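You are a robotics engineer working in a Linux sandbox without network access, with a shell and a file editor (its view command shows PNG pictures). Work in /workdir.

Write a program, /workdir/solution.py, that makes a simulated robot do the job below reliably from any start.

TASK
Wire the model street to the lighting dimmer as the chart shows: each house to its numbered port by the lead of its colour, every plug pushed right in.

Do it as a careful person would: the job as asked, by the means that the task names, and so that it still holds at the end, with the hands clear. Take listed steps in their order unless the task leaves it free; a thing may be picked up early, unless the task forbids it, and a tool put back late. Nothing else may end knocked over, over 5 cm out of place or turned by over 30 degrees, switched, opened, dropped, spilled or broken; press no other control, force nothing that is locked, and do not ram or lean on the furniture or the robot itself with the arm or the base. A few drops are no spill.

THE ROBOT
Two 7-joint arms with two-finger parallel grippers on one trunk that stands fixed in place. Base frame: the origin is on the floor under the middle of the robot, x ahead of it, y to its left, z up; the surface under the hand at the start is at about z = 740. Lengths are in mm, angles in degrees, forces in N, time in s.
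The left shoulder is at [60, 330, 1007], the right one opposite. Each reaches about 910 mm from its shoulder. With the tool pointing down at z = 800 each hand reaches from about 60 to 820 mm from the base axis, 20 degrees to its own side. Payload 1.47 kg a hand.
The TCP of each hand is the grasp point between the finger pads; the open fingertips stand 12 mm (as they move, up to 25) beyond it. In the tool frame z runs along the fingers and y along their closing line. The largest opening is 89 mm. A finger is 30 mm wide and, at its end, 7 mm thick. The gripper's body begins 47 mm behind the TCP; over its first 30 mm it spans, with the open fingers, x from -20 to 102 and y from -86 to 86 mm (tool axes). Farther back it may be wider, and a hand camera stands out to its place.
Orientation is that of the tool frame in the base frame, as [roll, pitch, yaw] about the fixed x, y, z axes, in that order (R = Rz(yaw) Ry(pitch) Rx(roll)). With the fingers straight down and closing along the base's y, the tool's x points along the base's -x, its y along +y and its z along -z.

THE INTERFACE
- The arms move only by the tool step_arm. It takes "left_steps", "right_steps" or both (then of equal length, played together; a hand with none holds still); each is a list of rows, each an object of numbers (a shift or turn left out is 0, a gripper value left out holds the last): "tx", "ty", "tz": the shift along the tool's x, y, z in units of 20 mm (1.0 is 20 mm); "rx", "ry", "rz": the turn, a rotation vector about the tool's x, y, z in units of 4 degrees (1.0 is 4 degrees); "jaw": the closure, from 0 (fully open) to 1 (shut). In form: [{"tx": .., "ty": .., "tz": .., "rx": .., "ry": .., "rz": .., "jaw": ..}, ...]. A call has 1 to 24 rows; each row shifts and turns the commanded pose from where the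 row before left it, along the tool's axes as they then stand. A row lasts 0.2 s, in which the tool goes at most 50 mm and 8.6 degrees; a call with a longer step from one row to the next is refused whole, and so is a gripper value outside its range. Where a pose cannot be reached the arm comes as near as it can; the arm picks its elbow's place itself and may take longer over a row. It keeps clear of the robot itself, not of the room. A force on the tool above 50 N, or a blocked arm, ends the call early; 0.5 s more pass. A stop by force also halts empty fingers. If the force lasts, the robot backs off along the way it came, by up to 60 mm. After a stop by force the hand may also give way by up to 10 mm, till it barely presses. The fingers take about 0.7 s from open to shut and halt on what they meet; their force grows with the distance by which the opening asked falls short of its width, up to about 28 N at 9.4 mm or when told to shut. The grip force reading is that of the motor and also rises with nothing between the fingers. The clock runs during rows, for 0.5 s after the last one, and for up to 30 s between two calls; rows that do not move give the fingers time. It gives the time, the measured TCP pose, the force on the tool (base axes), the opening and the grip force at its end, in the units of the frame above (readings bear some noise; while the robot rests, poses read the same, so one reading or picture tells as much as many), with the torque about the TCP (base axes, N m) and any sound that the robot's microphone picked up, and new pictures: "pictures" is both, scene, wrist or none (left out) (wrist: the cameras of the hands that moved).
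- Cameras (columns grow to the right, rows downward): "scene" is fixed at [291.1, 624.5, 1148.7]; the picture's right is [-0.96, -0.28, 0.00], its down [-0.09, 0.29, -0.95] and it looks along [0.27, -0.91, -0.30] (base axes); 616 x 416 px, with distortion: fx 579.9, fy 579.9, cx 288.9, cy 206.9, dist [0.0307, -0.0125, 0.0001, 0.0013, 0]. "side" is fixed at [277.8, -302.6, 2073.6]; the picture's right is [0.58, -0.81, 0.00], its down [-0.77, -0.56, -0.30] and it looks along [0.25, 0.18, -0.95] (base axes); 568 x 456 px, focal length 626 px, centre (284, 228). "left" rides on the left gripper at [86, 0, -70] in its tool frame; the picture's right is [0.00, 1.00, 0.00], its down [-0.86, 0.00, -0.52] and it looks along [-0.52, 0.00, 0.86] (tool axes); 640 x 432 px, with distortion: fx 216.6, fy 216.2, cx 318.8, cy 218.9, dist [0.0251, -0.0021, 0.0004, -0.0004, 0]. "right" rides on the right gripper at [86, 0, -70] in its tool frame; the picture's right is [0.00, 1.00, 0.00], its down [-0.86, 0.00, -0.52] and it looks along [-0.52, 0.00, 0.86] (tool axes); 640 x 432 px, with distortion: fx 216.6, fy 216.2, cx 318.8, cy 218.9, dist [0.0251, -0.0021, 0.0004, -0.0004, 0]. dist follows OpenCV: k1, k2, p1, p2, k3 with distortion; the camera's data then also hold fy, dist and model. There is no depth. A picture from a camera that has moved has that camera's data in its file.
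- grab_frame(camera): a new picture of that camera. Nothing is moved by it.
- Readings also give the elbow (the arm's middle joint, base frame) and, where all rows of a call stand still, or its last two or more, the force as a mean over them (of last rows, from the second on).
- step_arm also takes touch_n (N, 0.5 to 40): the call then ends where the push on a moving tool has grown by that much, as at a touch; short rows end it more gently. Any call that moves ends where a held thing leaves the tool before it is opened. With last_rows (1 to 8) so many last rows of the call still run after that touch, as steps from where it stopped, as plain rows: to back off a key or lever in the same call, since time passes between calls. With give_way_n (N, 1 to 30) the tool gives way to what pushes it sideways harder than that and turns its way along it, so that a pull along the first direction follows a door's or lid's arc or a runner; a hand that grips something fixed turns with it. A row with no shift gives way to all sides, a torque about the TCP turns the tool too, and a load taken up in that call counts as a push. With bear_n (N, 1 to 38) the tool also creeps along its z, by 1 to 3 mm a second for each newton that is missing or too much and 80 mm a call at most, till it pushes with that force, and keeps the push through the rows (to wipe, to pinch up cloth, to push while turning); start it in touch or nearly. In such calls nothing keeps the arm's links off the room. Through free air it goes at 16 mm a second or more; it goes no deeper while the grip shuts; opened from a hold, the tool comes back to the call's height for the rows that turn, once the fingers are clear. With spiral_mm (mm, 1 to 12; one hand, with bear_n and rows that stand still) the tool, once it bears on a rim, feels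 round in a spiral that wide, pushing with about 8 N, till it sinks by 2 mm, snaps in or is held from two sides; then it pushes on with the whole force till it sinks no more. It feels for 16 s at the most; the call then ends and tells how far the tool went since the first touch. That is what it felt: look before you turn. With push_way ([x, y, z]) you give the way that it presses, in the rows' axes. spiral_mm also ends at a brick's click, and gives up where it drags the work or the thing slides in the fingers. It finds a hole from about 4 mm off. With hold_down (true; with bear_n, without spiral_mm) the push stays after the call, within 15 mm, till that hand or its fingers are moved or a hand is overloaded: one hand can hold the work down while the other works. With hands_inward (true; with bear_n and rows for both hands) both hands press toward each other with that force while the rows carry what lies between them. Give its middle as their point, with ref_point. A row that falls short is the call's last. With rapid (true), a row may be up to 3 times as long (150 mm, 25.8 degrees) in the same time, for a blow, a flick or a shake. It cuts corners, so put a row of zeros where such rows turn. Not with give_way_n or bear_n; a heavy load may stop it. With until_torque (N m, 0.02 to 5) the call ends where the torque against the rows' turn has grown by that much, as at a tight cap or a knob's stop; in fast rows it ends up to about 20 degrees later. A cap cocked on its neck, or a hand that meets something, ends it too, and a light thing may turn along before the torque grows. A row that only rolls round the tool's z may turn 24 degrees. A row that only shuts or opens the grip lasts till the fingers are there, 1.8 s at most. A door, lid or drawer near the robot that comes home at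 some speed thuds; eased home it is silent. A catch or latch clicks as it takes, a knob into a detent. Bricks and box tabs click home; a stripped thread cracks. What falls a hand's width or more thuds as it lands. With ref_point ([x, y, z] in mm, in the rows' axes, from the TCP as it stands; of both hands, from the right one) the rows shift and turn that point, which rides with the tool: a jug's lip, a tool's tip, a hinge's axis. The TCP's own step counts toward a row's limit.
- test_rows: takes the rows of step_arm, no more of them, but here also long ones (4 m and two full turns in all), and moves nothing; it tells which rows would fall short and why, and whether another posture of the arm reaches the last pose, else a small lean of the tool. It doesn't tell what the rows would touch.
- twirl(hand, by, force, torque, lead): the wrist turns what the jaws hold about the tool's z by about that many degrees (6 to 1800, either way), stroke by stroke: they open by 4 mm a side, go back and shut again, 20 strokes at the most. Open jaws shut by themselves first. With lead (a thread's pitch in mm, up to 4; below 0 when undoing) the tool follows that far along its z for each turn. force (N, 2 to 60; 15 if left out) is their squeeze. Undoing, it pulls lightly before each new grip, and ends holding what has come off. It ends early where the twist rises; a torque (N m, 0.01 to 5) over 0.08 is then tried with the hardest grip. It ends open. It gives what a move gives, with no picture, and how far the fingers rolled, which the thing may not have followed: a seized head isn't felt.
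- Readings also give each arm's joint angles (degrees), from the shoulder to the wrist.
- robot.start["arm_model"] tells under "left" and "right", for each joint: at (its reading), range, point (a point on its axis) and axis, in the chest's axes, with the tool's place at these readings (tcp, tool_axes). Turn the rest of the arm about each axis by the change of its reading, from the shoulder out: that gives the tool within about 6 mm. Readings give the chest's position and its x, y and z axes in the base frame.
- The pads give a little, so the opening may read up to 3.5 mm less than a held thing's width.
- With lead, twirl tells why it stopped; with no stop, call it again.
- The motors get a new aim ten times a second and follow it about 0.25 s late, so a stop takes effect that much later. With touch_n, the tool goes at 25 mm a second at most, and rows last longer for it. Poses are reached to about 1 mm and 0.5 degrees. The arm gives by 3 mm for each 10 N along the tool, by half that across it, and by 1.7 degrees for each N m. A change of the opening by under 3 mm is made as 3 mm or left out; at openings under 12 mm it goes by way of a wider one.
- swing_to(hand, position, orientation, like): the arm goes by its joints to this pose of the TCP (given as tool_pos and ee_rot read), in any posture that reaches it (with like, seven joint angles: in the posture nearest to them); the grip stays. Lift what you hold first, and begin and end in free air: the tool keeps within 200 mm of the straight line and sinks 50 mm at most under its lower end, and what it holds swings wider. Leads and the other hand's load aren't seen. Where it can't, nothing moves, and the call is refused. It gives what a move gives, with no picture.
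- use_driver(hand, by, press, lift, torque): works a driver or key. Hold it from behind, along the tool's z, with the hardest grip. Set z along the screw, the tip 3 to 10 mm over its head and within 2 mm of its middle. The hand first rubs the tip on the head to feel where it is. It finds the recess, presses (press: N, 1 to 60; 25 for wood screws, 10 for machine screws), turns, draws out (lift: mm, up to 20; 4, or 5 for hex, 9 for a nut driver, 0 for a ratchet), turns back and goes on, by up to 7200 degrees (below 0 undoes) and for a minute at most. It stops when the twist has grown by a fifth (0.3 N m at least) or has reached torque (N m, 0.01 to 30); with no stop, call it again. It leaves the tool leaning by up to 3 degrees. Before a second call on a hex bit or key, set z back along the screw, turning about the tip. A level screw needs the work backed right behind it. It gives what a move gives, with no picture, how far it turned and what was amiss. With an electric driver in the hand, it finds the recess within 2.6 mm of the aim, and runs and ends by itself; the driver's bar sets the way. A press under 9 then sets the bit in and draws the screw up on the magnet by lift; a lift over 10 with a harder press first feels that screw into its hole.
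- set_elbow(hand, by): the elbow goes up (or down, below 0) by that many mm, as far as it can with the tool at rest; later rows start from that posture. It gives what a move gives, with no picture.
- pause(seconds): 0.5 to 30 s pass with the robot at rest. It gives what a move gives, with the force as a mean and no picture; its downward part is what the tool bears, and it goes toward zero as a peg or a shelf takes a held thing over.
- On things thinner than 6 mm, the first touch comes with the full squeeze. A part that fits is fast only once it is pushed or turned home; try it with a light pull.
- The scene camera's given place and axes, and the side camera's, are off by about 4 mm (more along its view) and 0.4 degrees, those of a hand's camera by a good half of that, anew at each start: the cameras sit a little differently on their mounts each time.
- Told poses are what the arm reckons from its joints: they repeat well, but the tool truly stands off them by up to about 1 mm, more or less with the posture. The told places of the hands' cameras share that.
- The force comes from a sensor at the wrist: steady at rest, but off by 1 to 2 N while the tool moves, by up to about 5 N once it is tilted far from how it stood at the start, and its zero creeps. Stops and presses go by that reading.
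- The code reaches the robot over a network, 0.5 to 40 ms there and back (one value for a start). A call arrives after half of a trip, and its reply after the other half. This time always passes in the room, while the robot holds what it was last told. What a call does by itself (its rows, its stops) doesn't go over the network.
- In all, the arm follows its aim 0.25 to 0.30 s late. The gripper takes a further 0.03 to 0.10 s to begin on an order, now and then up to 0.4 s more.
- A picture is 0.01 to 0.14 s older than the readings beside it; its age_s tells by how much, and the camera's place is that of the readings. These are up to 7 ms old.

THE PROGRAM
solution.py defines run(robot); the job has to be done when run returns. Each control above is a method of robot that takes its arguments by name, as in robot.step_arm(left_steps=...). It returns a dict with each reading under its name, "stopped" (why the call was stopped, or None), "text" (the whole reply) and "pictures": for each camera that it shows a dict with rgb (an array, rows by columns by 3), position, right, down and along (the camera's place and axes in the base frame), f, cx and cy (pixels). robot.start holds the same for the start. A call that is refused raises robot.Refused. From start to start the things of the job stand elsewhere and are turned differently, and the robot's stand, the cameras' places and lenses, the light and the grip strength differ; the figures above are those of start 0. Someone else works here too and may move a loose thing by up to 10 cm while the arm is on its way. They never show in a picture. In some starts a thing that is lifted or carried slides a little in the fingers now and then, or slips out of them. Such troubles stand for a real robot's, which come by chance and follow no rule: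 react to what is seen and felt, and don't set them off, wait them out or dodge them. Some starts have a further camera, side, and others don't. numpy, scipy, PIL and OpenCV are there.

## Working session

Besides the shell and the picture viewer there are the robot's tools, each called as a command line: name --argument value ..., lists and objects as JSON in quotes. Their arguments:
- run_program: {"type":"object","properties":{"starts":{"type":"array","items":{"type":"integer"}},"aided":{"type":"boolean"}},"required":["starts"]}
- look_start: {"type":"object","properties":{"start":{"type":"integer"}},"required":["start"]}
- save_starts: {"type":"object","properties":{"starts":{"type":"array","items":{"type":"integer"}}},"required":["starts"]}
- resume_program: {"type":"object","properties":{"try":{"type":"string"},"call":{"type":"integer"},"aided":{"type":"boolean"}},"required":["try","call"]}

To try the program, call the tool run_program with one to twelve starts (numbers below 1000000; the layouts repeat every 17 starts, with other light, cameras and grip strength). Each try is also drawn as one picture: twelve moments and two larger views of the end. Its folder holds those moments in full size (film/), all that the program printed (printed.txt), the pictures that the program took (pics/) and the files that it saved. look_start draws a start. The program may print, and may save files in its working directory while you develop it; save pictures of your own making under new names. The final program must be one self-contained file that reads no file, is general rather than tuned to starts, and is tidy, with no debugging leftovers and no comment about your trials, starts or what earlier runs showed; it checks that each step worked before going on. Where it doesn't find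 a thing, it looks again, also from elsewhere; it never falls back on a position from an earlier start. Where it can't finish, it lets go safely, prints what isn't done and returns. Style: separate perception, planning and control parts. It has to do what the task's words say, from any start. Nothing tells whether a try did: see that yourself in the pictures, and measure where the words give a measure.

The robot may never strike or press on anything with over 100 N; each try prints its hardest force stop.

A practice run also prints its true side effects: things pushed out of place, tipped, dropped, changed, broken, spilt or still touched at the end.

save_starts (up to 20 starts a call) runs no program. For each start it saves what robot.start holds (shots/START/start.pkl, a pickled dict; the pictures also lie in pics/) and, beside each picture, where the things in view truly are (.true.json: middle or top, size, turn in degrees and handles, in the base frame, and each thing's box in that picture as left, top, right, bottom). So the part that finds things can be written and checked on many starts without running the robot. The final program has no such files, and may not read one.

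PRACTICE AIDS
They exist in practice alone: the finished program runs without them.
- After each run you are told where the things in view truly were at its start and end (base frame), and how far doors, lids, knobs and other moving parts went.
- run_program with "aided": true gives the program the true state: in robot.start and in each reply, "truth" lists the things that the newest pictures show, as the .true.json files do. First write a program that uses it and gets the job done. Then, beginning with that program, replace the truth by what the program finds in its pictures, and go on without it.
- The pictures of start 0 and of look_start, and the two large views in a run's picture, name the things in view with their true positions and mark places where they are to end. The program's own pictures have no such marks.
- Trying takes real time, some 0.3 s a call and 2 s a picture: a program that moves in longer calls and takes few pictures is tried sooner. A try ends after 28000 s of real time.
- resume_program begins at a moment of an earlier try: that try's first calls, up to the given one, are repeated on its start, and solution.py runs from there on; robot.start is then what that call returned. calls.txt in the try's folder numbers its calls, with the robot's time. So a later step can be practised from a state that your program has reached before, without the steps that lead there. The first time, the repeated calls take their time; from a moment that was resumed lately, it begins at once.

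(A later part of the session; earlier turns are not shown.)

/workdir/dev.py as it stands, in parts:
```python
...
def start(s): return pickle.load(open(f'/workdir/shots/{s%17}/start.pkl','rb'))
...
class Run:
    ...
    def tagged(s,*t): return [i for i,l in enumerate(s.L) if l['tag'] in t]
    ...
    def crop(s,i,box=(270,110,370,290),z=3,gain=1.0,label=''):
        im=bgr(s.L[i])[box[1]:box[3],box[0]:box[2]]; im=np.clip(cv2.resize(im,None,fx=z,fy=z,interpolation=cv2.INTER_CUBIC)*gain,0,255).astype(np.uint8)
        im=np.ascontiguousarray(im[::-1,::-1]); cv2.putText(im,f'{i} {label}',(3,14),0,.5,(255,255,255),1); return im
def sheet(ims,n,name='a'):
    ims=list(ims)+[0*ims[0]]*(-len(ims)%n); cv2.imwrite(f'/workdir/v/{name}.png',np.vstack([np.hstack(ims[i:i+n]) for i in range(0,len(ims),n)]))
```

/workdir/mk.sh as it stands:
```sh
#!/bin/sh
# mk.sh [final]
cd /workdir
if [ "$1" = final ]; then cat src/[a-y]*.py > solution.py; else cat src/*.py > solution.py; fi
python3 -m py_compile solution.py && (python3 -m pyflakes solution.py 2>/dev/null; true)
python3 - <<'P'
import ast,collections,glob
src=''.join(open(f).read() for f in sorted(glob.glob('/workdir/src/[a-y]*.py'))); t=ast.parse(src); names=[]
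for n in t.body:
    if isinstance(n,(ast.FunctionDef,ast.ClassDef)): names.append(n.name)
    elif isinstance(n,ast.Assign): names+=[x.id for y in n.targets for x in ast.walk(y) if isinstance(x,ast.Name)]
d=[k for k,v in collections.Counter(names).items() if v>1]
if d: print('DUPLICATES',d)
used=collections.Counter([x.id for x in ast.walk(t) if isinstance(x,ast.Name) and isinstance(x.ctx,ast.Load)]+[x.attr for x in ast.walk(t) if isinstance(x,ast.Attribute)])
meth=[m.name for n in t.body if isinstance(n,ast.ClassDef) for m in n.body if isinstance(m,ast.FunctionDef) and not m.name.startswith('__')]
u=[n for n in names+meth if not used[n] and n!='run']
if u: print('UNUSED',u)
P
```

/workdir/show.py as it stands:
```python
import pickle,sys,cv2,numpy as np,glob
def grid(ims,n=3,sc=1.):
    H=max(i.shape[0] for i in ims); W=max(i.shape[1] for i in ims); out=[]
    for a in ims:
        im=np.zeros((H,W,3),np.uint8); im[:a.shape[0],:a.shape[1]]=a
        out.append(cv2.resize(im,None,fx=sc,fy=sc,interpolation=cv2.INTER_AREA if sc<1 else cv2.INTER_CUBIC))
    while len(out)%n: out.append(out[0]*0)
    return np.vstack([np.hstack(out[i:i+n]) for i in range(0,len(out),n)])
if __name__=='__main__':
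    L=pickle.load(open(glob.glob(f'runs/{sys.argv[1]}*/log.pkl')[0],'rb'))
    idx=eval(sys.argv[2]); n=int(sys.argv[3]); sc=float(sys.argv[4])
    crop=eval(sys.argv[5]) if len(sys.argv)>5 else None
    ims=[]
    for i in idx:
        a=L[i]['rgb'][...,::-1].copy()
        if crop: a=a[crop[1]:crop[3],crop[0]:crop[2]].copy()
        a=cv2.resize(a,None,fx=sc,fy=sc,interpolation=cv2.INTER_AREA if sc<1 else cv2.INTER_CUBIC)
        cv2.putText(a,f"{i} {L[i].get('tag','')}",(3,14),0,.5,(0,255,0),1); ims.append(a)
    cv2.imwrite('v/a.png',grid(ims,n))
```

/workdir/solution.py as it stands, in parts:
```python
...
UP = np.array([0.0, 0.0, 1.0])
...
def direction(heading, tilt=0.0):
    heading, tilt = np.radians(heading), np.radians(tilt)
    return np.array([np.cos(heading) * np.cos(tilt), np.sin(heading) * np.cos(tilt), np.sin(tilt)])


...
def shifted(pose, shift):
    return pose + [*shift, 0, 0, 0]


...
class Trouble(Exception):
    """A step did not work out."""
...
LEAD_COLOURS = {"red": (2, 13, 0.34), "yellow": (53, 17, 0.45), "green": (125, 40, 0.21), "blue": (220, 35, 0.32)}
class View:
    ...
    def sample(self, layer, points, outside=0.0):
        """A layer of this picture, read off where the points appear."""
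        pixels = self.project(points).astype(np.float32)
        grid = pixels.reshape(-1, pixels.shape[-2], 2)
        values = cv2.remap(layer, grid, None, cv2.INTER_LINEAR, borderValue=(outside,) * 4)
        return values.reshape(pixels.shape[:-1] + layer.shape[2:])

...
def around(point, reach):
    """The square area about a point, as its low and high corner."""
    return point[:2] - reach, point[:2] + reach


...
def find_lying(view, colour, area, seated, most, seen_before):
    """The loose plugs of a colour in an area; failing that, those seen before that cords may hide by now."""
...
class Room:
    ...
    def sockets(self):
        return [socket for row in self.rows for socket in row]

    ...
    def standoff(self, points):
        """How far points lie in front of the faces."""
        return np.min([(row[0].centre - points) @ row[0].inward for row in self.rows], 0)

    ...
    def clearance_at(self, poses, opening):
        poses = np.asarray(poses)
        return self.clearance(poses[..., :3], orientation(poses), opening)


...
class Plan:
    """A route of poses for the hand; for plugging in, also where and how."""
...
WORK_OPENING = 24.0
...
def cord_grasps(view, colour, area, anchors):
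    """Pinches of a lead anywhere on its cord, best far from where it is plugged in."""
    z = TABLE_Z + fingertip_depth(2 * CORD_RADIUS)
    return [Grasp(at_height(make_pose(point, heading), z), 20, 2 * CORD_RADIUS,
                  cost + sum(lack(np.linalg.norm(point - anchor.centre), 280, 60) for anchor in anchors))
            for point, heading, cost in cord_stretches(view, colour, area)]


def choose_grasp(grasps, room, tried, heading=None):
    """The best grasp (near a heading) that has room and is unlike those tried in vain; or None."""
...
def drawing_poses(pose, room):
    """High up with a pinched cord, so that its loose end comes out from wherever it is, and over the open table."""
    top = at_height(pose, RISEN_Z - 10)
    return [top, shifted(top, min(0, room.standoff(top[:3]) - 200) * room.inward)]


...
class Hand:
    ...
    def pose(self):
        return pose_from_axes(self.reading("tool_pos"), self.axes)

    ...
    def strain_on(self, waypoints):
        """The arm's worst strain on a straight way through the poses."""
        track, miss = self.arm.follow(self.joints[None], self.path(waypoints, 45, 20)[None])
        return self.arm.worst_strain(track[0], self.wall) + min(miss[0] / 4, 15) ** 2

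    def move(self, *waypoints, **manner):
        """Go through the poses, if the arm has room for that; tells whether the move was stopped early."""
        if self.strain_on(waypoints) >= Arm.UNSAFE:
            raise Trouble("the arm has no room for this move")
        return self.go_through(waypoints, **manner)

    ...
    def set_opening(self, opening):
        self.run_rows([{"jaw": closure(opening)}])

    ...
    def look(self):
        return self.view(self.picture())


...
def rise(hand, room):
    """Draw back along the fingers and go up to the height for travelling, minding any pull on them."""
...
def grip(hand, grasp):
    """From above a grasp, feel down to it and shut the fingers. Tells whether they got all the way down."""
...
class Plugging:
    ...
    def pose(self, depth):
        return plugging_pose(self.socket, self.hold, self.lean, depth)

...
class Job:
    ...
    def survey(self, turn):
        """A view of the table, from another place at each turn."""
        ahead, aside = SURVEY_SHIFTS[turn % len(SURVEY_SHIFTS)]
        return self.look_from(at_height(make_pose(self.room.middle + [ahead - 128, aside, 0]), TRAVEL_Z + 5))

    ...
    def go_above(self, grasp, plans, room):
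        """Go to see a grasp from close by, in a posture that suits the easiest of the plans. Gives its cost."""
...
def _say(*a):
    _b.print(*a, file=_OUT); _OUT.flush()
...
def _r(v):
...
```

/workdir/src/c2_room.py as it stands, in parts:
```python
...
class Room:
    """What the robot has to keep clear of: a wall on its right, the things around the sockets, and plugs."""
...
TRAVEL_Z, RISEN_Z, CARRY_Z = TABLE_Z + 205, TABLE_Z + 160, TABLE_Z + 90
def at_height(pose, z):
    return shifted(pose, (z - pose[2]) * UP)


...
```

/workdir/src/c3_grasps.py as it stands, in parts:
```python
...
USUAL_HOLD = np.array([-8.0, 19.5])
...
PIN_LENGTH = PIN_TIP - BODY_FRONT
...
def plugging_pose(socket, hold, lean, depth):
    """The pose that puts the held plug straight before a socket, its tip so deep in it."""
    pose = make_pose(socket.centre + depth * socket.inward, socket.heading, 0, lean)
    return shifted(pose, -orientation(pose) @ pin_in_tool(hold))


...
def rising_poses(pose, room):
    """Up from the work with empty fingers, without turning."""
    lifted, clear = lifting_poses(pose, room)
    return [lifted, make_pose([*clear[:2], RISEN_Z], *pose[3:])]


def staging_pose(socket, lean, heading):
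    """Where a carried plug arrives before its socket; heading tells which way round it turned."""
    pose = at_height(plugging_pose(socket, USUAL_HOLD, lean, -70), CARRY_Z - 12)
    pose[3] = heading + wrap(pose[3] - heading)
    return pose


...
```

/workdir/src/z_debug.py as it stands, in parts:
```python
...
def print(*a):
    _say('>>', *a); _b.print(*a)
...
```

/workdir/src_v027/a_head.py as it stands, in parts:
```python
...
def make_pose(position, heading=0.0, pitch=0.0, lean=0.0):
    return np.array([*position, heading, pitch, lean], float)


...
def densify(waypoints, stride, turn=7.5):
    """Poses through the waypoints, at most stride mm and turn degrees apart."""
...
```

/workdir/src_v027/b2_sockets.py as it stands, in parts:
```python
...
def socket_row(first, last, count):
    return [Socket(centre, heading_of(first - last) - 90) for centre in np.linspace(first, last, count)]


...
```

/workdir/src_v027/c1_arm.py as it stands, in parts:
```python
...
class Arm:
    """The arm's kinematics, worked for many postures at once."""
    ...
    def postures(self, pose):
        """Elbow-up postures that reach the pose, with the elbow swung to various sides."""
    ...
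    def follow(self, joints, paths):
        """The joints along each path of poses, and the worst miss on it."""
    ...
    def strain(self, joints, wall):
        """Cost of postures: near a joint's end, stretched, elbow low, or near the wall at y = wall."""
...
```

View /workdir/v/a.png

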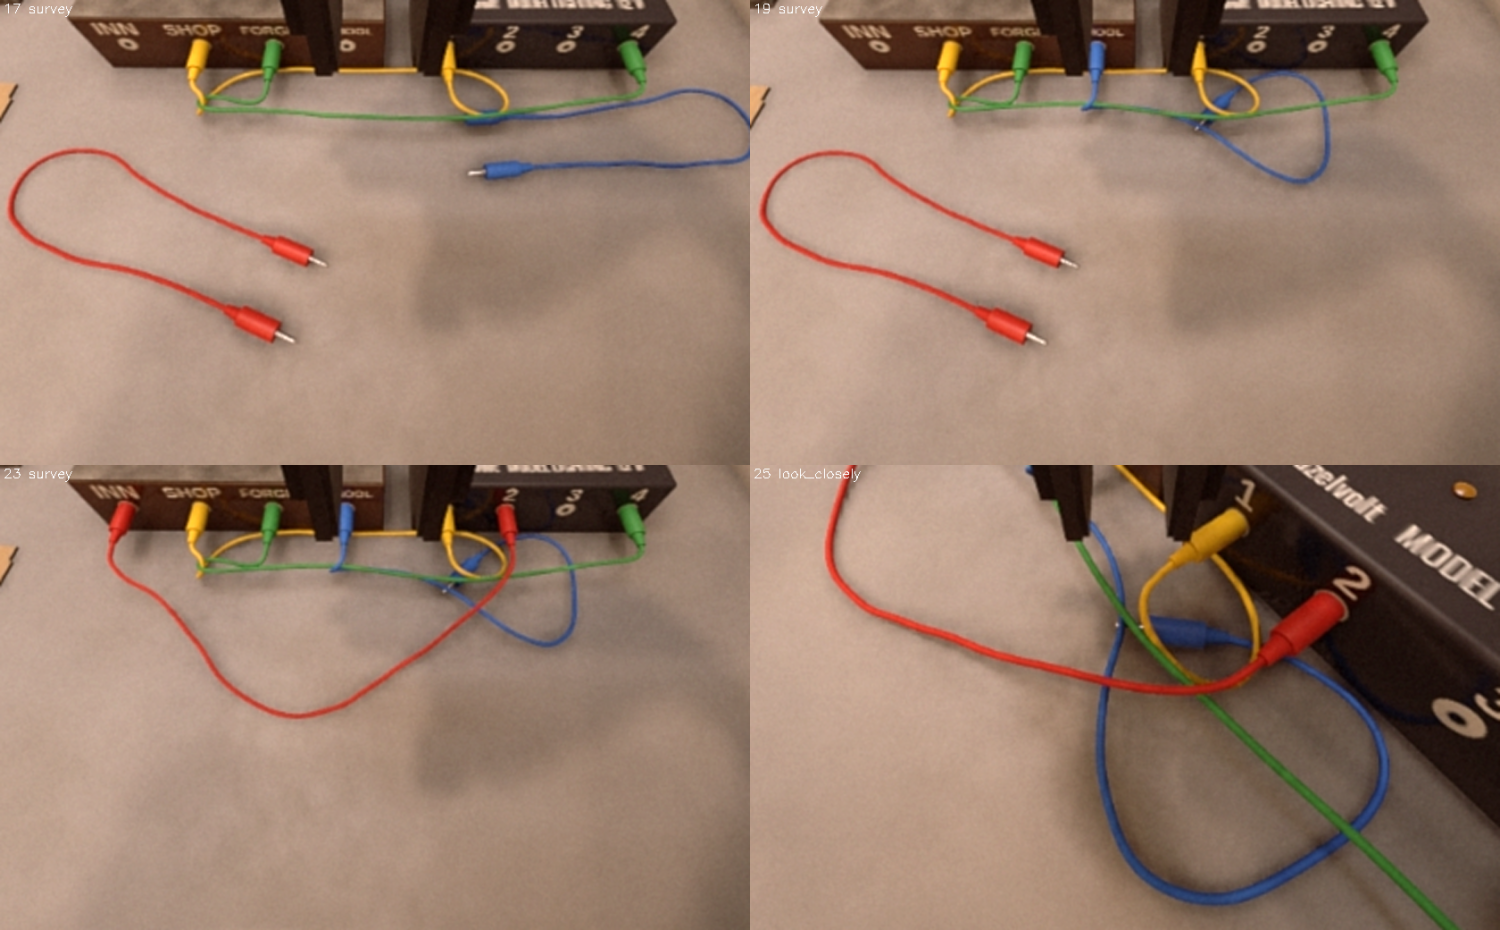

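```bash
cd /workdir && cat > e23.py <<'E'
from dev import *
s=start(0); arm=Arm(s,'right')
for dx in (-200,-150,-100,0,50,100):
    line=[]
    for dy in (-200,-150,-100,0,50,100,150):
        rows=[socket_row(np.array([668+dx,66+dy,774.]),np.array([668+dx,-114+dy,774.]),4),socket_row(np.array([668+dx,-196+dy,774.]),np.array([668+dx,-346+dy,774.]),4)]
        room=Room(-496+dy,rows); worst=[]
        for so in (rows[0][0],rows[1][-1]):
            best=9999
            for lean in (0,10,-10,-20):
                st=staging_pose(so,lean,0); home=make_pose(plugging_pose(so,USUAL_HOLD,lean,PIN_LENGTH+10)[:3],*st[3:])
                P=arm.postures(st)
                if not len(P): continue
                path=densify([st,home,*rising_poses(home,room)],70,20); tr,miss=arm.follow(P,np.tile(path,(len(P),1,1)))
                best=min(best,(arm.strain(tr,room.wall).max(1)+(miss/4)**2).min())
            worst.append(round(best))
        # survey and chart view
        for p in (at_height(make_pose(room.middle+[-128,0,0]),TRAVEL_Z+5), make_pose(room.middle+[10,0,275],0,42)):
            P=arm.postures(p); worst.append(round(arm.strain(P,room.wall).min()) if len(P) else 9999)
        line.append(str(worst).replace(' ',''))
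    print(dx,' '.join(f'{l:>20}' for l in line))
E
python3 e23.py
```

```text
-200            [0,0,0,0]            [0,0,0,0]            [0,0,0,0]            [0,0,0,0]            [0,2,0,0]            [0,3,1,0]            [0,3,0,0]
-150            [0,0,0,0]            [0,0,0,0]            [0,0,0,0]            [0,0,0,0]            [0,1,0,0]            [0,2,0,0]            [0,2,6,0]
-100            [0,0,0,0]            [0,0,0,0]            [0,0,0,0]            [0,0,0,0]            [0,0,0,0]            [0,1,3,0]            [1,1,1,0]
0            [0,0,0,0]            [0,0,0,0]            [0,0,0,0]            [0,0,0,0]            [5,0,0,0]           [96,0,0,0]          [298,1,0,0]
50            [0,0,0,0]            [0,0,0,0]            [0,0,0,0]          [153,0,0,0]          [157,0,0,0]          [360,1,0,0]         [9999,1,0,0]
100            [3,3,0,0]           [15,2,0,0]          [130,2,0,0]          [303,1,0,0]         [9999,2,0,0]         [9999,4,0,0]      [9999,1110,0,0]
```

```bash
cd /workdir && cat inj.py; cat tr.sh; ls runs | tail -30 | tr '\n' ' '
```

```text
# ---- fault injection (development only)
import random as _rnd
_carry0, _plug0 = carry, Job.plug_in
_G = {}
def carry(hand, *waypoints):
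    rng = _G.setdefault('rng', _rnd.Random(int(hand.robot.start['right_tool_pos'][0] * 10)))
    if rng.random() < 0.17 and _G.get('n', 0) < 4:
        _G['n'] = _G.get('n', 0) + 1
        path = hand.path(waypoints, 20); k = rng.randrange(max(1, len(path) // 3), len(path))
        hand.move(*path[1:k + 1], stride=21, touch_n=8)
        _say('>> INJ drop at', _r(hand.pose)); hand.run_rows([{'jaw': closure(17)}, {}, {'jaw': 1.0}, {}, {}])
        if not holds_plug(hand): raise Trouble('the plug has slipped from the fingers')
    return _carry0(hand, *waypoints)
def _plug(s, plan, hold):
    rng = _G['rng']
    if rng.random() < 0.25:
        d = np.array([rng.uniform(-6, 6), rng.uniform(-9, 9)]); _say('>> INJ hold', _r(d)); hold = hold + d
    return _plug0(s, plan, hold)
Job.plug_in = _plug
#!/bin/sh
# tr.sh run start pattern
grep -E "$3" /workdir/runs/$1_start$2/trace.txt | sed -E "s/, /,/g; s/ q \[[^]]*\]//; s/\['stops so far[^]]*\]//; s/it sank and bears again[^[]*/SANK /; s/^ +//" | cut -c1-${4:-150}
025_start79 026_start11 026_start15 026_start16 026_start3 026_start6 027_start68 027_start71 027_start73 027_start75 027_start76 027_start80 027_start81 027_start82 027_start83 027_start86 027_start95 027_start96 029_start100 029_start105 029_start106 029_start112 029_start115 029_start117 029_start122 029_start129 029_start146 029_start4010 029_start4033 029_start98 
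```

```bash
cd /workdir && cat > scr.py <<'E'

# ---- scrambling of the leads before the job (development only)
import random as _rnd
_wire0 = Job.wire
def _wire(s):
    hand = s.hand
    rng = _rnd.Random(int(hand.robot.start['right_tool_pos'][0] * 10))
    hand.set_opening(WORK_OPENING)
    for colour in rng.sample(list(LEAD_COLOURS), 4):
        try:
            view = s.survey(0)
            plugs = find_lying(view, colour, s.room.area, [], 2, [])
            gs = cord_grasps(view, colour, s.room.area, [])
            for g in gs:
                g.cost += rng.uniform(0, 1) + 0.03 * min([np.linalg.norm(g.pose[:3] - p.centre) for p in plugs] + [200]) * (rng.random() < 2)
            g = choose_grasp(gs, s.room, [])
            s.go_above(g, [Plan([g.pose, *drawing_poses(g.pose, s.room)])], s.room)
            g = choose_grasp(cord_grasps(hand.look(), colour, around(g.pose, 25), []), s.room, [], g.pose[3])
            grip(hand, g)
            for _ in range(200):
                sh = rng.uniform(60, 130) * direction(rng.uniform(0, 360)); p = hand.pose[:3] + sh
                to = make_pose(p + 12 * UP, hand.pose[3] + rng.uniform(-70, 70))
                if 45 < s.room.standoff(p) < 210 and p[1] > s.room.wall + 130 and p[1] < s.room.sockets[0].centre[1] + 40 and s.room.clearance_at(to, 24) > 10 and hand.strain_on([shifted(hand.pose, 25 * UP), to]) < 50: break
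            else: raise Trouble('no scramble')
            hand.move(shifted(hand.pose, 25 * UP), shifted(to, 13 * UP), to, stride=15, touch_n=8)
            _say('>> SCR', colour, _r(sh))
        except Exception as e:
            _say('>> SCR failed', repr(e)[:60])
        hand.set_opening(WORK_OPENING); rise(hand, s.room)
    _say('>> SCR done', hand.state['time_s'])
    _wire0(s)
Job.wire = _wire
E
./mk.sh && cat scr.py >> solution.py && python3 -m py_compile solution.py; cp -r src src_v029
```

```text
(no output)
```

run_program --starts '[1,3,5,7,8,10,12,14]' --aided true

```text
start 1: the program ran to its end; ended at 592 s after 308 calls; force stops 0; side effects: none; picture: runs/030_start1/film.png
truly, at the start (base frame, mm): red lead middle [409.0, 61.0, 742.0]; red jack plug middle [443.0, -64.0, 746.0], turned -175.0 degrees; red jack plug middle [398.0, -68.0, 746.0], turned -175.0 degrees; yellow lead middle [594.0, -299.0, 743.0]; yellow jack plug middle [564.0, -192.0, 746.0], turned 35.0 degrees; yellow jack plug middle [600.0, -167.0, 746.0], turned 34.0 degrees; green lead middle [569.0, 43.0, 742.0]; green jack plug middle [553.0, -89.0, 746.0], turned 151.0 degrees; green jack plug middle [514.0, -67.0, 746.0], turned 151.0 degrees; blue lead middle [476.0, -364.0, 742.0]; blue jack plug middle [424.0, -246.0, 746.0], turned 13.0 degrees; blue jack plug middle [468.0, -235.0, 746.0], turned 13.0 degrees; flat card box inner wall middle [523.0, 194.0, 741.0], turned to 0.0 degrees (shut 90.0, open 0.0); flat card box wall top middle [523.0, 221.0, 741.0], turned to -0.0 degrees (shut 90.0, open 0.0); flat card box left front ear middle [417.0, 248.0, 741.0], turned to -0.0 degrees (shut 90.0, open 0.0); flat card box front wall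 middle [523.0, 249.0, 741.0], turned to -0.0 degrees (shut 90.0, open 0.0)
truly, at the end (base frame, mm): red lead middle [511.0, -88.0, 755.0]; red jack plug middle [607.0, 66.0, 774.0], turned -90.0 degrees; red jack plug middle [607.0, -246.0, 774.0], turned -90.0 degrees; yellow lead middle [596.0, -106.0, 759.0]; yellow jack plug middle [607.0, -196.0, 774.0], turned -90.0 degrees; yellow jack plug middle [607.0, 6.0, 774.0], turned -90.0 degrees; green lead middle [512.0, -192.0, 751.0]; green jack plug middle [607.0, -54.0, 774.0], turned -90.0 degrees; green jack plug middle [607.0, -346.0, 774.0], turned -90.0 degrees; blue lead middle [549.0, -228.0, 766.0]; blue jack plug middle [607.0, -114.0, 774.0], turned -90.0 degrees; blue jack plug middle [607.0, -296.0, 774.0], turned -90.0 degrees; wiring chart middle [860.0, -168.0, 873.0], turned -96.0 degrees
truly, parts that move: flat card box inner wall turns from 90 (shut) to 0 (open) degrees: 0 at the start, 0 to 0 on the way, 0 at the end; flat card box wall top turns from 90 (shut) to 0 (open) degrees: -0 at the start, -0 to -0 on the way, -0 at the end; flat card box left front ear turns from 90 (shut) to 0 (open) degrees: -0 at the start, -0 to -0 on the way, -0 at the end; flat card box front wall turns from 90 (shut) to 0 (open) degrees: -0 at the start, -0 to -0 on the way, -0 at the end; flat card box right front ear turns from 90 (shut) to 0 (open) degrees: -0 at the start, -0 to -0 on the way, -0 at the end

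start 3: the program ran to its end; ended at 636 s after 310 calls; force stops 0; side effects: none; picture: runs/030_start3/film.png
truly, at the start (base frame, mm): red lead middle [518.0, 20.0, 743.0]; red jack plug middle [494.0, -110.0, 746.0], turned 168.0 degrees; red jack plug middle [457.0, -89.0, 746.0], turned 160.0 degrees; yellow lead middle [600.0, -419.0, 742.0]; yellow jack plug middle [602.0, -307.0, 746.0], turned 13.0 degrees; yellow jack plug middle [646.0, -297.0, 746.0], turned 13.0 degrees; green lead middle [559.0, -19.0, 742.0]; green jack plug middle [593.0, -142.0, 746.0], turned -179.0 degrees; green jack plug middle [548.0, -149.0, 746.0], turned -178.0 degrees; blue lead middle [482.0, -382.0, 742.0]; blue jack plug middle [433.0, -262.0, 746.0], turned 12.0 degrees; blue jack plug middle [478.0, -253.0, 746.0], turned 12.0 degrees; flat card box left front ear middle [467.0, 248.0, 741.0], turned to -0.0 degrees (shut 90.0, open 0.0); flat card box inner wall middle [573.0, 194.0, 741.0], turned to 0.0 degrees (shut 90.0, open 0.0); flat card box wall top middle [573.0, 221.0, 741.0], turned to -0.0 degrees (shut 90.0, open 0.0); flat card box front wall middle [573.0, 249.0, 741.0], turned to -0.0 degrees (shut 90.0, open 0.0)
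truly, at the end (base frame, mm): red lead middle [589.0, -90.0, 762.0]; red jack plug middle [657.0, -246.0, 774.0], turned -90.0 degrees; red jack plug middle [657.0, 66.0, 774.0], turned -90.0 degrees; yellow lead middle [608.0, -136.0, 761.0]; yellow jack plug middle [657.0, 6.0, 774.0], turned -90.0 degrees; yellow jack plug middle [657.0, -196.0, 774.0], turned -91.0 degrees; green lead middle [556.0, -197.0, 752.0]; green jack plug middle [657.0, -54.0, 774.0], turned -90.0 degrees; green jack plug middle [657.0, -346.0, 774.0], turned -90.0 degrees; blue lead middle [562.0, -193.0, 765.0]; blue jack plug middle [657.0, -296.0, 774.0], turned -90.0 degrees; blue jack plug middle [657.0, -114.0, 774.0], turned -90.0 degrees; wiring chart middle [919.0, -254.0, 873.0], turned -101.0 degrees
truly, parts that move: flat card box left front ear turns from 90 (shut) to 0 (open) degrees: -0 at the start, -0 to -0 on the way, -0 at the end; flat card box inner wall turns from 90 (shut) to 0 (open) degrees: 0 at the start, 0 to 0 on the way, 0 at the end; flat card box wall top turns from 90 (shut) to 0 (open) degrees: -0 at the start, -0 to -0 on the way, -0 at the end; flat card box front wall turns from 90 (shut) to 0 (open) degrees: -0 at the start, -0 to -0 on the way, -0 at the end; flat card box right front ear turns from 90 (shut) to 0 (open) degrees: -0 at the start, -0 to -0 on the way, -0 at the end
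Trying again: the fingers do not hold what they should.

start 5: the program ran to its end; ended at 683 s after 318 calls; force stops 0; side effects: none; picture: runs/030_start5/film.png
truly, at the start (base frame, mm): red lead middle [454.0, 34.0, 742.0]; red jack plug middle [500.0, -87.0, 746.0], turned -169.0 degrees; red jack plug middle [455.0, -95.0, 746.0], turned -169.0 degrees; yellow lead middle [517.0, -396.0, 742.0]; yellow jack plug middle [482.0, -271.0, 746.0], turned 6.0 degrees; yellow jack plug middle [527.0, -267.0, 746.0], turned 6.0 degrees; green lead middle [620.0, -7.0, 742.0]; green jack plug middle [628.0, -139.0, 746.0], turned 161.0 degrees; green jack plug middle [585.0, -125.0, 746.0], turned 161.0 degrees; blue lead middle [528.0, -304.0, 743.0]; blue jack plug middle [479.0, -184.0, 746.0], turned 10.0 degrees; blue jack plug middle [525.0, -175.0, 746.0], turned 11.0 degrees; flat card box inner wall middle [573.0, 194.0, 741.0], turned to 0.0 degrees (shut 90.0, open 0.0); flat card box left front ear middle [467.0, 248.0, 741.0], turned to -0.0 degrees (shut 90.0, open 0.0); flat card box wall top middle [573.0, 221.0, 741.0], turned to -0.0 degrees (shut 90.0, open 0.0); flat card box front wall middle [573.0, 249.0, 741.0], turned to -0.0 degrees (shut 90.0, open 0.0)
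truly, at the end (base frame, mm): red lead middle [608.0, -89.0, 761.0]; red jack plug middle [657.0, 66.0, 774.0], turned -90.0 degrees; red jack plug middle [657.0, -246.0, 774.0], turned -90.0 degrees; yellow lead middle [592.0, -144.0, 760.0]; yellow jack plug middle [657.0, 6.0, 774.0], turned -91.0 degrees; yellow jack plug middle [657.0, -196.0, 774.0], turned -90.0 degrees; green lead middle [565.0, -193.0, 752.0]; green jack plug middle [657.0, -54.0, 774.0], turned -90.0 degrees; green jack plug middle [657.0, -346.0, 774.0], turned -90.0 degrees; blue lead middle [614.0, -236.0, 757.0]; blue jack plug middle [657.0, -114.0, 774.0], turned -90.0 degrees; blue jack plug middle [657.0, -296.0, 774.0], turned -90.0 degrees; wiring chart middle [877.0, -126.0, 873.0], turned -90.0 degrees
truly, parts that move: flat card box inner wall turns from 90 (shut) to 0 (open) degrees: 0 at the start, 0 to 0 on the way, 0 at the end; flat card box left front ear turns from 90 (shut) to 0 (open) degrees: -0 at the start, -0 to -0 on the way, -0 at the end; flat card box wall top turns from 90 (shut) to 0 (open) degrees: -0 at the start, -0 to -0 on the way, -0 at the end; flat card box front wall turns from 90 (shut) to 0 (open) degrees: -0 at the start, -0 to -0 on the way, -0 at the end; flat card box right front ear turns from 90 (shut) to 0 (open) degrees: -0 at the start, -0 to -0 on the way, -0 at the end

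start 7: the program ran to its end; ended at 691 s after 318 calls; force stops 0; side effects: none; picture: runs/030_start7/film.png
truly, at the start (base frame, mm): red lead middle [540.0, 80.0, 743.0]; red jack plug middle [514.0, -47.0, 746.0], turned 158.0 degrees; red jack plug middle [471.0, -27.0, 746.0], turned 160.0 degrees; yellow lead middle [562.0, -421.0, 743.0]; yellow jack plug middle [549.0, -294.0, 746.0], turned -26.0 degrees; yellow jack plug middle [589.0, -313.0, 746.0], turned -26.0 degrees; green lead middle [502.0, 53.0, 743.0]; green jack plug middle [602.0, -31.0, 746.0], turned -141.0 degrees; green jack plug middle [566.0, -58.0, 746.0], turned -143.0 degrees; blue lead middle [601.0, -339.0, 742.0]; blue jack plug middle [582.0, -211.0, 746.0], turned -2.0 degrees; blue jack plug middle [628.0, -212.0, 746.0], turned -2.0 degrees; flat card box inner wall middle [573.0, 194.0, 741.0], turned to 0.0 degrees (shut 90.0, open 0.0); flat card box left front ear middle [467.0, 248.0, 741.0], turned to -0.0 degrees (shut 90.0, open 0.0); flat card box wall top middle [573.0, 221.0, 741.0], turned to -0.0 degrees (shut 90.0, open 0.0); flat card box front wall middle [573.0, 249.0, 741.0], turned to -0.0 degrees (shut 90.0, open 0.0)
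truly, at the end (base frame, mm): red lead middle [588.0, -68.0, 757.0]; red jack plug middle [657.0, -246.0, 774.0], turned -90.0 degrees; red jack plug middle [657.0, 66.0, 774.0], turned -90.0 degrees; yellow lead middle [590.0, -145.0, 756.0]; yellow jack plug middle [657.0, 6.0, 774.0], turned -90.0 degrees; yellow jack plug middle [657.0, -196.0, 774.0], turned -90.0 degrees; green lead middle [578.0, -190.0, 756.0]; green jack plug middle [657.0, -346.0, 774.0], turned -91.0 degrees; green jack plug middle [657.0, -54.0, 774.0], turned -90.0 degrees; blue lead middle [544.0, -206.0, 751.0]; blue jack plug middle [657.0, -114.0, 774.0], turned -90.0 degrees; blue jack plug middle [657.0, -296.0, 774.0], turned -90.0 degrees; wiring chart middle [917.0, -225.0, 873.0], turned -101.0 degrees
truly, parts that move: flat card box inner wall turns from 90 (shut) to 0 (open) degrees: 0 at the start, 0 to 0 on the way, 0 at the end; flat card box left front ear turns from 90 (shut) to 0 (open) degrees: -0 at the start, -0 to -0 on the way, -0 at the end; flat card box wall top turns from 90 (shut) to 0 (open) degrees: -0 at the start, -0 to -0 on the way, -0 at the end; flat card box front wall turns from 90 (shut) to 0 (open) degrees: -0 at the start, -0 to -0 on the way, -0 at the end; flat card box right front ear turns from 90 (shut) to 0 (open) degrees: -0 at the start, -0 to -0 on the way, -0 at the end

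start 8: the program ran to its end; ended at 668 s after 315 calls; force stops 0; side effects: none; picture: runs/030_start8/film.png
truly, at the start (base frame, mm): red lead middle [490.0, 20.0, 742.0]; red jack plug middle [497.0, -108.0, 746.0], turned 173.0 degrees; red jack plug middle [452.0, -103.0, 746.0], turned 173.0 degrees; yellow lead middle [567.0, -427.0, 742.0]; yellow jack plug middle [554.0, -303.0, 746.0], turned -15.0 degrees; yellow jack plug middle [597.0, -315.0, 746.0], turned -15.0 degrees; green lead middle [571.0, 85.0, 742.0]; green jack plug middle [606.0, -33.0, 746.0], turned -166.0 degrees; green jack plug middle [562.0, -44.0, 746.0], turned -166.0 degrees; blue lead middle [450.0, -341.0, 742.0]; blue jack plug middle [440.0, -212.0, 746.0], turned -6.0 degrees; blue jack plug middle [485.0, -217.0, 746.0], turned -6.0 degrees; flat card box inner wall middle [573.0, 194.0, 741.0], turned to 0.0 degrees (shut 90.0, open 0.0); flat card box left front ear middle [467.0, 248.0, 741.0], turned to -0.0 degrees (shut 90.0, open 0.0); flat card box wall top middle [573.0, 221.0, 741.0], turned to 0.0 degrees (shut 90.0, open 0.0); flat card box front wall middle [573.0, 249.0, 741.0], turned to -0.0 degrees (shut 90.0, open 0.0)
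truly, at the end (base frame, mm): red lead middle [586.0, -101.0, 760.0]; red jack plug middle [657.0, 66.0, 774.0], turned -90.0 degrees; red jack plug middle [657.0, -246.0, 774.0], turned -90.0 degrees; yellow lead middle [581.0, -122.0, 754.0]; yellow jack plug middle [657.0, 6.0, 774.0], turned -90.0 degrees; yellow jack plug middle [657.0, -196.0, 774.0], turned -90.0 degrees; green lead middle [580.0, -195.0, 761.0]; green jack plug middle [657.0, -346.0, 774.0], turned -90.0 degrees; green jack plug middle [657.0, -54.0, 774.0], turned -90.0 degrees; blue lead middle [567.0, -199.0, 760.0]; blue jack plug middle [657.0, -114.0, 774.0], turned -90.0 degrees; blue jack plug middle [657.0, -296.0, 774.0], turned -90.0 degrees; wiring chart middle [877.0, -181.0, 873.0], turned -98.0 degrees
truly, parts that move: flat card box inner wall turns from 90 (shut) to 0 (open) degrees: 0 at the start, 0 to 0 on the way, 0 at the end; flat card box left front ear turns from 90 (shut) to 0 (open) degrees: -0 at the start, -0 to -0 on the way, 0 at the end; flat card box wall top turns from 90 (shut) to 0 (open) degrees: 0 at the start, 0 to 0 on the way, 0 at the end; flat card box front wall turns from 90 (shut) to 0 (open) degrees: -0 at the start, -0 to -0 on the way, -0 at the end; flat card box right front ear turns from 90 (shut) to 0 (open) degrees: -0 at the start, -0 to -0 on the way, 0 at the end

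start 10: the program ran to its end; ended at 867 s after 408 calls; force stops 0; side effects: none; picture: runs/030_start10/film.png
truly, at the start (base frame, mm): red lead middle [433.0, 42.0, 742.0]; red jack plug middle [409.0, -84.0, 746.0], turned 159.0 degrees; red jack plug middle [366.0, -68.0, 746.0], turned 159.0 degrees; yellow lead middle [513.0, -287.0, 743.0]; yellow jack plug middle [509.0, -157.0, 746.0], turned -14.0 degrees; yellow jack plug middle [555.0, -166.0, 746.0], turned -6.0 degrees; green lead middle [529.0, 48.0, 742.0]; green jack plug middle [536.0, -83.0, 746.0], turned 163.0 degrees; green jack plug middle [493.0, -70.0, 746.0], turned 163.0 degrees; blue lead middle [505.0, -355.0, 743.0]; blue jack plug middle [470.0, -233.0, 746.0], turned 6.0 degrees; blue jack plug middle [515.0, -225.0, 746.0], turned -2.0 degrees; flat card box inner wall middle [473.0, 194.0, 741.0], turned to 0.0 degrees (shut 90.0, open 0.0); flat card box wall top middle [473.0, 221.0, 741.0], turned to -0.0 degrees (shut 90.0, open 0.0); flat card box front wall middle [473.0, 249.0, 741.0], turned to -0.0 degrees (shut 90.0, open 0.0); flat card box left front ear middle [367.0, 248.0, 741.0], turned to -0.0 degrees (shut 90.0, open 0.0)
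truly, at the end (base frame, mm): red lead middle [498.0, -87.0, 767.0]; red jack plug middle [557.0, 66.0, 774.0], turned -90.0 degrees; red jack plug middle [557.0, -246.0, 774.0], turned -90.0 degrees; yellow lead middle [543.0, -119.0, 753.0]; yellow jack plug middle [557.0, -196.0, 774.0], turned -90.0 degrees; yellow jack plug middle [557.0, 6.0, 774.0], turned -89.0 degrees; green lead middle [511.0, -153.0, 763.0]; green jack plug middle [557.0, -54.0, 774.0], turned -91.0 degrees; green jack plug middle [557.0, -346.0, 774.0], turned -91.0 degrees; blue lead middle [454.0, -229.0, 763.0]; blue jack plug middle [557.0, -114.0, 774.0], turned -90.0 degrees; blue jack plug middle [557.0, -296.0, 774.0], turned -90.0 degrees; wiring chart middle [757.0, -73.0, 873.0], turned -89.0 degrees
truly, parts that move: flat card box inner wall turns from 90 (shut) to 0 (open) degrees: 0 at the start, 0 to 0 on the way, 0 at the end; flat card box wall top turns from 90 (shut) to 0 (open) degrees: -0 at the start, -0 to -0 on the way, 0 at the end; flat card box front wall turns from 90 (shut) to 0 (open) degrees: -0 at the start, -0 to -0 on the way, -0 at the end; flat card box left front ear turns from 90 (shut) to 0 (open) degrees: -0 at the start, -0 to -0 on the way, 0 at the end; flat card box right front ear turns from 90 (shut) to 0 (open) degrees: -0 at the start, -0 to -0 on the way, 0 at the end
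Trying again: there is no room to grasp the blue plug.
Trying again: there is no room to grasp the blue plug.
Trying again: there is no room to grasp the blue plug.
Trying again: there is no room to grasp the blue plug.
Trying again: the fingers landed on something.

start 12: the program ran to its end; ended at 640 s after 292 calls; force stops 0; side effects: none; picture: runs/030_start12/film.png
truly, at the start (base frame, mm): red lead middle [499.0, 41.0, 742.0]; red jack plug middle [518.0, -87.0, 746.0], turned 178.0 degrees; red jack plug middle [472.0, -85.0, 746.0], turned 178.0 degrees; yellow lead middle [598.0, -396.0, 743.0]; yellow jack plug middle [578.0, -268.0, 746.0], turned -1.0 degrees; yellow jack plug middle [624.0, -269.0, 746.0], turned -2.0 degrees; green lead middle [590.0, -41.0, 742.0]; green jack plug middle [609.0, -169.0, 746.0], turned 178.0 degrees; green jack plug middle [563.0, -168.0, 746.0], turned 178.0 degrees; blue lead middle [534.0, -286.0, 742.0]; blue jack plug middle [467.0, -175.0, 746.0], turned 21.0 degrees; blue jack plug middle [509.0, -159.0, 746.0], turned 21.0 degrees; flat card box inner wall middle [573.0, 194.0, 741.0], turned to 0.0 degrees (shut 90.0, open 0.0); flat card box left front ear middle [467.0, 248.0, 741.0], turned to -0.0 degrees (shut 90.0, open 0.0); flat card box wall top middle [573.0, 221.0, 741.0], turned to -0.0 degrees (shut 90.0, open 0.0); flat card box front wall middle [573.0, 249.0, 741.0], turned to -0.0 degrees (shut 90.0, open 0.0)
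truly, at the end (base frame, mm): red lead middle [606.0, -89.0, 771.0]; red jack plug middle [657.0, 66.0, 774.0], turned -89.0 degrees; red jack plug middle [657.0, -246.0, 774.0], turned -90.0 degrees; yellow lead middle [624.0, -80.0, 750.0]; yellow jack plug middle [657.0, -196.0, 774.0], turned -90.0 degrees; yellow jack plug middle [657.0, 6.0, 774.0], turned -90.0 degrees; green lead middle [558.0, -198.0, 754.0]; green jack plug middle [657.0, -54.0, 774.0], turned -90.0 degrees; green jack plug middle [657.0, -346.0, 774.0], turned -90.0 degrees; blue lead middle [572.0, -205.0, 759.0]; blue jack plug middle [657.0, -296.0, 774.0], turned -90.0 degrees; blue jack plug middle [657.0, -114.0, 774.0], turned -90.0 degrees; wiring chart middle [875.0, -89.0, 873.0], turned -85.0 degrees
truly, parts that move: flat card box inner wall turns from 90 (shut) to 0 (open) degrees: 0 at the start, 0 to 0 on the way, 0 at the end; flat card box left front ear turns from 90 (shut) to 0 (open) degrees: -0 at the start, -0 to -0 on the way, 0 at the end; flat card box wall top turns from 90 (shut) to 0 (open) degrees: -0 at the start, -0 to -0 on the way, 0 at the end; flat card box front wall turns from 90 (shut) to 0 (open) degrees: -0 at the start, -0 to -0 on the way, -0 at the end; flat card box right front ear turns from 90 (shut) to 0 (open) degrees: -0 at the start, -0 to -0 on the way, 0 at the end

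start 14: the program ran to its end; ended at 670 s after 314 calls; force stops 1, the hardest at 50 N; side effects: none; picture: runs/030_start14/film.png
truly, at the start (base frame, mm): red lead middle [475.0, 100.0, 742.0]; red jack plug middle [490.0, -21.0, 746.0], turned 179.0 degrees; red jack plug middle [444.0, -20.0, 746.0], turned 179.0 degrees; yellow lead middle [562.0, -409.0, 742.0]; yellow jack plug middle [597.0, -285.0, 746.0], turned -26.0 degrees; yellow jack plug middle [638.0, -304.0, 746.0], turned -26.0 degrees; green lead middle [623.0, 77.0, 742.0]; green jack plug middle [640.0, -51.0, 746.0], turned 178.0 degrees; green jack plug middle [595.0, -49.0, 746.0], turned 177.0 degrees; blue lead middle [533.0, -274.0, 742.0]; blue jack plug middle [486.0, -165.0, 746.0], turned 31.0 degrees; blue jack plug middle [525.0, -142.0, 746.0], turned 31.0 degrees; flat card box inner wall middle [573.0, 194.0, 741.0], turned to -0.0 degrees (shut 90.0, open 0.0); flat card box left front ear middle [467.0, 248.0, 741.0], turned to -0.0 degrees (shut 90.0, open 0.0); flat card box wall top middle [573.0, 222.0, 741.0], turned to -0.0 degrees (shut 90.0, open 0.0); flat card box front wall middle [573.0, 249.0, 741.0], turned to 0.0 degrees (shut 90.0, open 0.0)
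truly, at the end (base frame, mm): red lead middle [561.0, -91.0, 753.0]; red jack plug middle [657.0, 66.0, 774.0], turned -90.0 degrees; red jack plug middle [657.0, -246.0, 774.0], turned -90.0 degrees; yellow lead middle [575.0, -90.0, 762.0]; yellow jack plug middle [657.0, 6.0, 774.0], turned -90.0 degrees; yellow jack plug middle [657.0, -196.0, 774.0], turned -90.0 degrees; green lead middle [580.0, -186.0, 755.0]; green jack plug middle [657.0, -54.0, 774.0], turned -90.0 degrees; green jack plug middle [657.0, -346.0, 774.0], turned -90.0 degrees; blue lead middle [561.0, -216.0, 753.0]; blue jack plug middle [657.0, -296.0, 774.0], turned -90.0 degrees; blue jack plug middle [657.0, -114.0, 774.0], turned -90.0 degrees; wiring chart middle [909.0, -198.0, 873.0], turned -92.0 degrees
truly, parts that move: flat card box inner wall turns from 90 (shut) to 0 (open) degrees: -0 at the start, -0 to -0 on the way, 0 at the end; flat card box left front ear turns from 90 (shut) to 0 (open) degrees: -0 at the start, -0 to -0 on the way, 0 at the end; flat card box wall top turns from 90 (shut) to 0 (open) degrees: -0 at the start, -0 to -0 on the way, 0 at the end; flat card box front wall turns from 90 (shut) to 0 (open) degrees: 0 at the start, 0 to 0 on the way, -0 at the end; flat card box right front ear turns from 90 (shut) to 0 (open) degrees: -0 at the start, -0 to -0 on the way, 0 at the end
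```

```bash
cd /workdir && sed -i 's/elif l.startswith(.>>.): out.append(.!.+l\[3:\].strip().replace(.Trying again: .,..))/elif l.startswith(">>"): out.append("!"+l[3:].strip().replace("Trying again: ",""))/' sm.py; python3 sm.py 030 | sed -E 's/\^ !SCR ([a-z])[a-z]* \[[^]]*\]/S\1/g'; grep -B6 -A6 "passed its limit" runs/030_start14/trace.txt | sed -E "s/, /,/g; s/ q \[[^]]*\]//" | cut -c1-220
```

```text
030_start1 592.1 ^ !SCR failed Trouble('the fingers do not hold what they should') ^ !SCR failed Trouble('the fingers do not hold what they should') ^ !SCR failed Trouble('the fingers do not hold what they should') ^ !SCR failed Trouble('the fingers do not hold what they should') !SCR done 127.0 ^ | y:L12 l-25 -36,30 ^ | y t234 spiral >7 ^ | y >-196 ^ | g:L7 -18,-12 ^ | g spiral >-53 ^ | g >-346 ^ | r >67 ^ | r >-246 ^ | b t257 >-114 ^ | b e-16 t182 spiral >-296 
   gaps 0.6 0.2(q0.79) 2.2 1.2 -0.1 -0.4 0.3 0.4 (1)
030_start10 867.1 ^ !SCR failed Trouble('the fingers landed on something') ^ !SCR failed Trouble('the fingers do not hold what they should') Sr LEAN:go_above !SCR failed Trouble('the arm did not get to where it should') LEAN:_wire !SCR done 113.1 LEAN:wire LEAN:travel ^ | g l20 >-55 ^ | g:L12 -12,-6 ^ -36,66 ^ | y t274 spiral >4 ^ | y >-197 ^ | g >-347 ^ | b t263 spiral >-115 ^ | r spiral >64 ^ | r spiral >-247 ^ !there is no room to grasp the blue plug. ^ !there is no room to grasp the blue plug. ^ !there is no room to grasp the blue plug. ^ !there is no room to grasp the blue plug. ^ !the fingers landed on something. ^ DRAW ^ | b:L4 e-36 -6,-18 ^ | b:L12 e-28 -12,-6 ^ | b >-297 
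   gaps -0.1 -0.3 1.7 1.0 -0.5 -1.4(q0.66) 0.5 0.4 (3)
030_start12 640.3 Sb Sr Sy ^ !SCR failed Trouble('the fingers do not hold what they should') !SCR done 144.0 ^ | y l-15 t271 spiral >6 ^ | g >-54 ^ | g >-346 ^ | y e-12 t186 >-196 ^ | r >66 ^ | r >-246 ^ | b e-20 short -18,-12 ^ | b >-296 ^ | b:L7 24,-18 ^ | b t256 >-114 
   gaps -0.3 -0.3(q0.71) 0.7 -0.3 -0.0 -0.3 1.2 0.6 (1)
030_start14 670.3 ^ !SCR failed Trouble('the fingers do not hold what they should') Sg ^ !SCR failed Trouble('the fingers do not hold what they should') ^ !SCR failed Trouble('the fingers do not hold what they should') !SCR done 131.4 ^ | g l20 spiral >-54 ^ | y l-20 spiral >-196 ^ | y >6 ^ | g:L12 -36,-12 ^ | g t-265 spiral >-346 ^ | r >67 ^ | r >-246 ^ | b >-296 ^ | b:L12hi e-13 left:grip touch:slide 30,18 ^ | b:L12hi e-11 FORCE:grip 30,24 ^ | b >-114 
   gaps -0.1 -0.1 1.4 0.6 0.7 -0.5 1.6 1.2 (1)
030_start3 636.0 ^ !SCR failed Trouble('the fingers do not hold what they should') Sr Sg Sb !SCR done 142.2 ^ -36,48 ^ | y spiral >-196 ^ | y t303 >6 ^ | g >-54 ^ | g >-346 ^ | b >-296 ^ | b t243 >-114 ^ | r:L12 !the fingers do not hold what they should. ^ | r:L4 e-18 48,0 ^ | r >66 ^ | r spiral >-246 
   gaps -0.7 0.0 1.7 0.8 -0.1 -1.3 0.9 0.2 (1)
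030_start5 682.8 Sb ^ !SCR failed Trouble('the fingers do not hold what they should') Sr Sy !SCR done 145.7 ^ | g l15 spiral >-54 ^ | g >-346 ^ | b t245 spiral >-114 ^ | b e-21 >-296 ^ | r >66 ^ | r >-246 ^ -6,24 ^ | y >-196 ^ | y:L12hi -18,-24 ^ -18,-18 ^ | y t182 spiral >6 
   gaps 0.2 0.5 1.8 1.4 0.2 -0.5 0.8 0.7 (1)
030_start7 690.7 ^ !SCR failed Trouble('the fingers do not hold what they should') Sy Sg Sb !SCR done 148.1 ^ | b l-15 spiral >-296 ^ | b >-114 ^ 6,18 ^ | y NOSNAP >-196 SH:True ^ | y t295 >6 ^ | g >-54 ^ 24,-18 ^ | g >-346 ^ | r >66 ^ | r:L4 -30,36 ^ | r >-246 
   gaps -0.2 0.5 1.2 0.5 0.4 -0.1 0.9 0.8 (1)
030_start8 668.1 Sr ^ !SCR failed Trouble('the fingers do not hold what they should') Sg ^ !SCR failed Trouble('the fingers do not hold what they should') !SCR done 138.2 ^ | y spiral >-196 ^ | y t321 >6 ^ | r >-246 ^ | b spiral >-296 ^ | b t285 >-114 ^ | g e-26 >-54 ^ | g:L12hi 24,-18 ^ | g:L12hi 36,30 ^ | g spiral >-346 ^ -18,12 ^ | r t289 >66 
   gaps -0.6 -0.1 0.7 0.5 0.5 -0.3 0.7 0.7 (1)
   . go_above 593.9 [502.8,-78.1,840.0,114.2,0.1,0.0] F [0,0,0] g 0.1 op 23.6  
# go_above 0.85
   pic 40 look_closely
# approach [blue[531.2,-140.7,746.0] h115 q1.02,G[530.0,-138.0,769.5,114.5,0.0,0.0] o24 w12 high loose e-11 c13.9,[to->[0,0,0],0,0]]
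   . grip 596.5 [529.8,-138.3,784.7,114.2,0.1,0.1] F [0,0,0] g 0.0 op 23.6  
   . grip 598.8 [530.7,-138.3,770.2,114.7,0.1,0.1] F [0,0,0] g 0.1 op 23.6  
   . grip 600.4 [533.2,-137.3,776.6,114.8,0.1,-0.6] F [0,1,6] g 0.0 op 12.4  the force on the tool passed its limit at 50 N (the reading 
# grip True
   . slide 604.0 [566.6,-125.2,777.1,114.6,-0.2,-0.1] F [-1,-2,4] g 0.5 op 12.4  
# slide None [G[530.0,-138.0,769.5,114.5,0.0,0.0] o24 w12 high loose e-11 c13.9,[30,24,0]]
   . handle 605.4 [566.5,-124.9,777.0,114.6,-0.2,-0.0] F [0,0,0] g 0.0 op 24.4  
   . go_up 610.9 [565.9,-124.7,899.0,114.6,-0.2,-0.1] F [0,0,0] g 0.1 op 24.4  
   SWING travel 616.5 [542.1,-139.4,950.2,0.1,-0.2,0.1] F [0,0,0] g 0.0 op 24.4  
```

```bash
cd /workdir && cat > e24.py <<'E'
from dev import *
run=sys.argv[1]; ims=[]
for st in sys.argv[2].split(','):
    R=Run(run,st); i=R.tagged('survey')[4]
    ims.append(cv2.resize(R.crop(i,(90,20,550,280),2,1.15,st),(500,283),interpolation=cv2.INTER_AREA))
sheet(ims,3)
E
python3 e24.py 030 1,3,5,7,8,10,12,14
```

```text
(no output)
```

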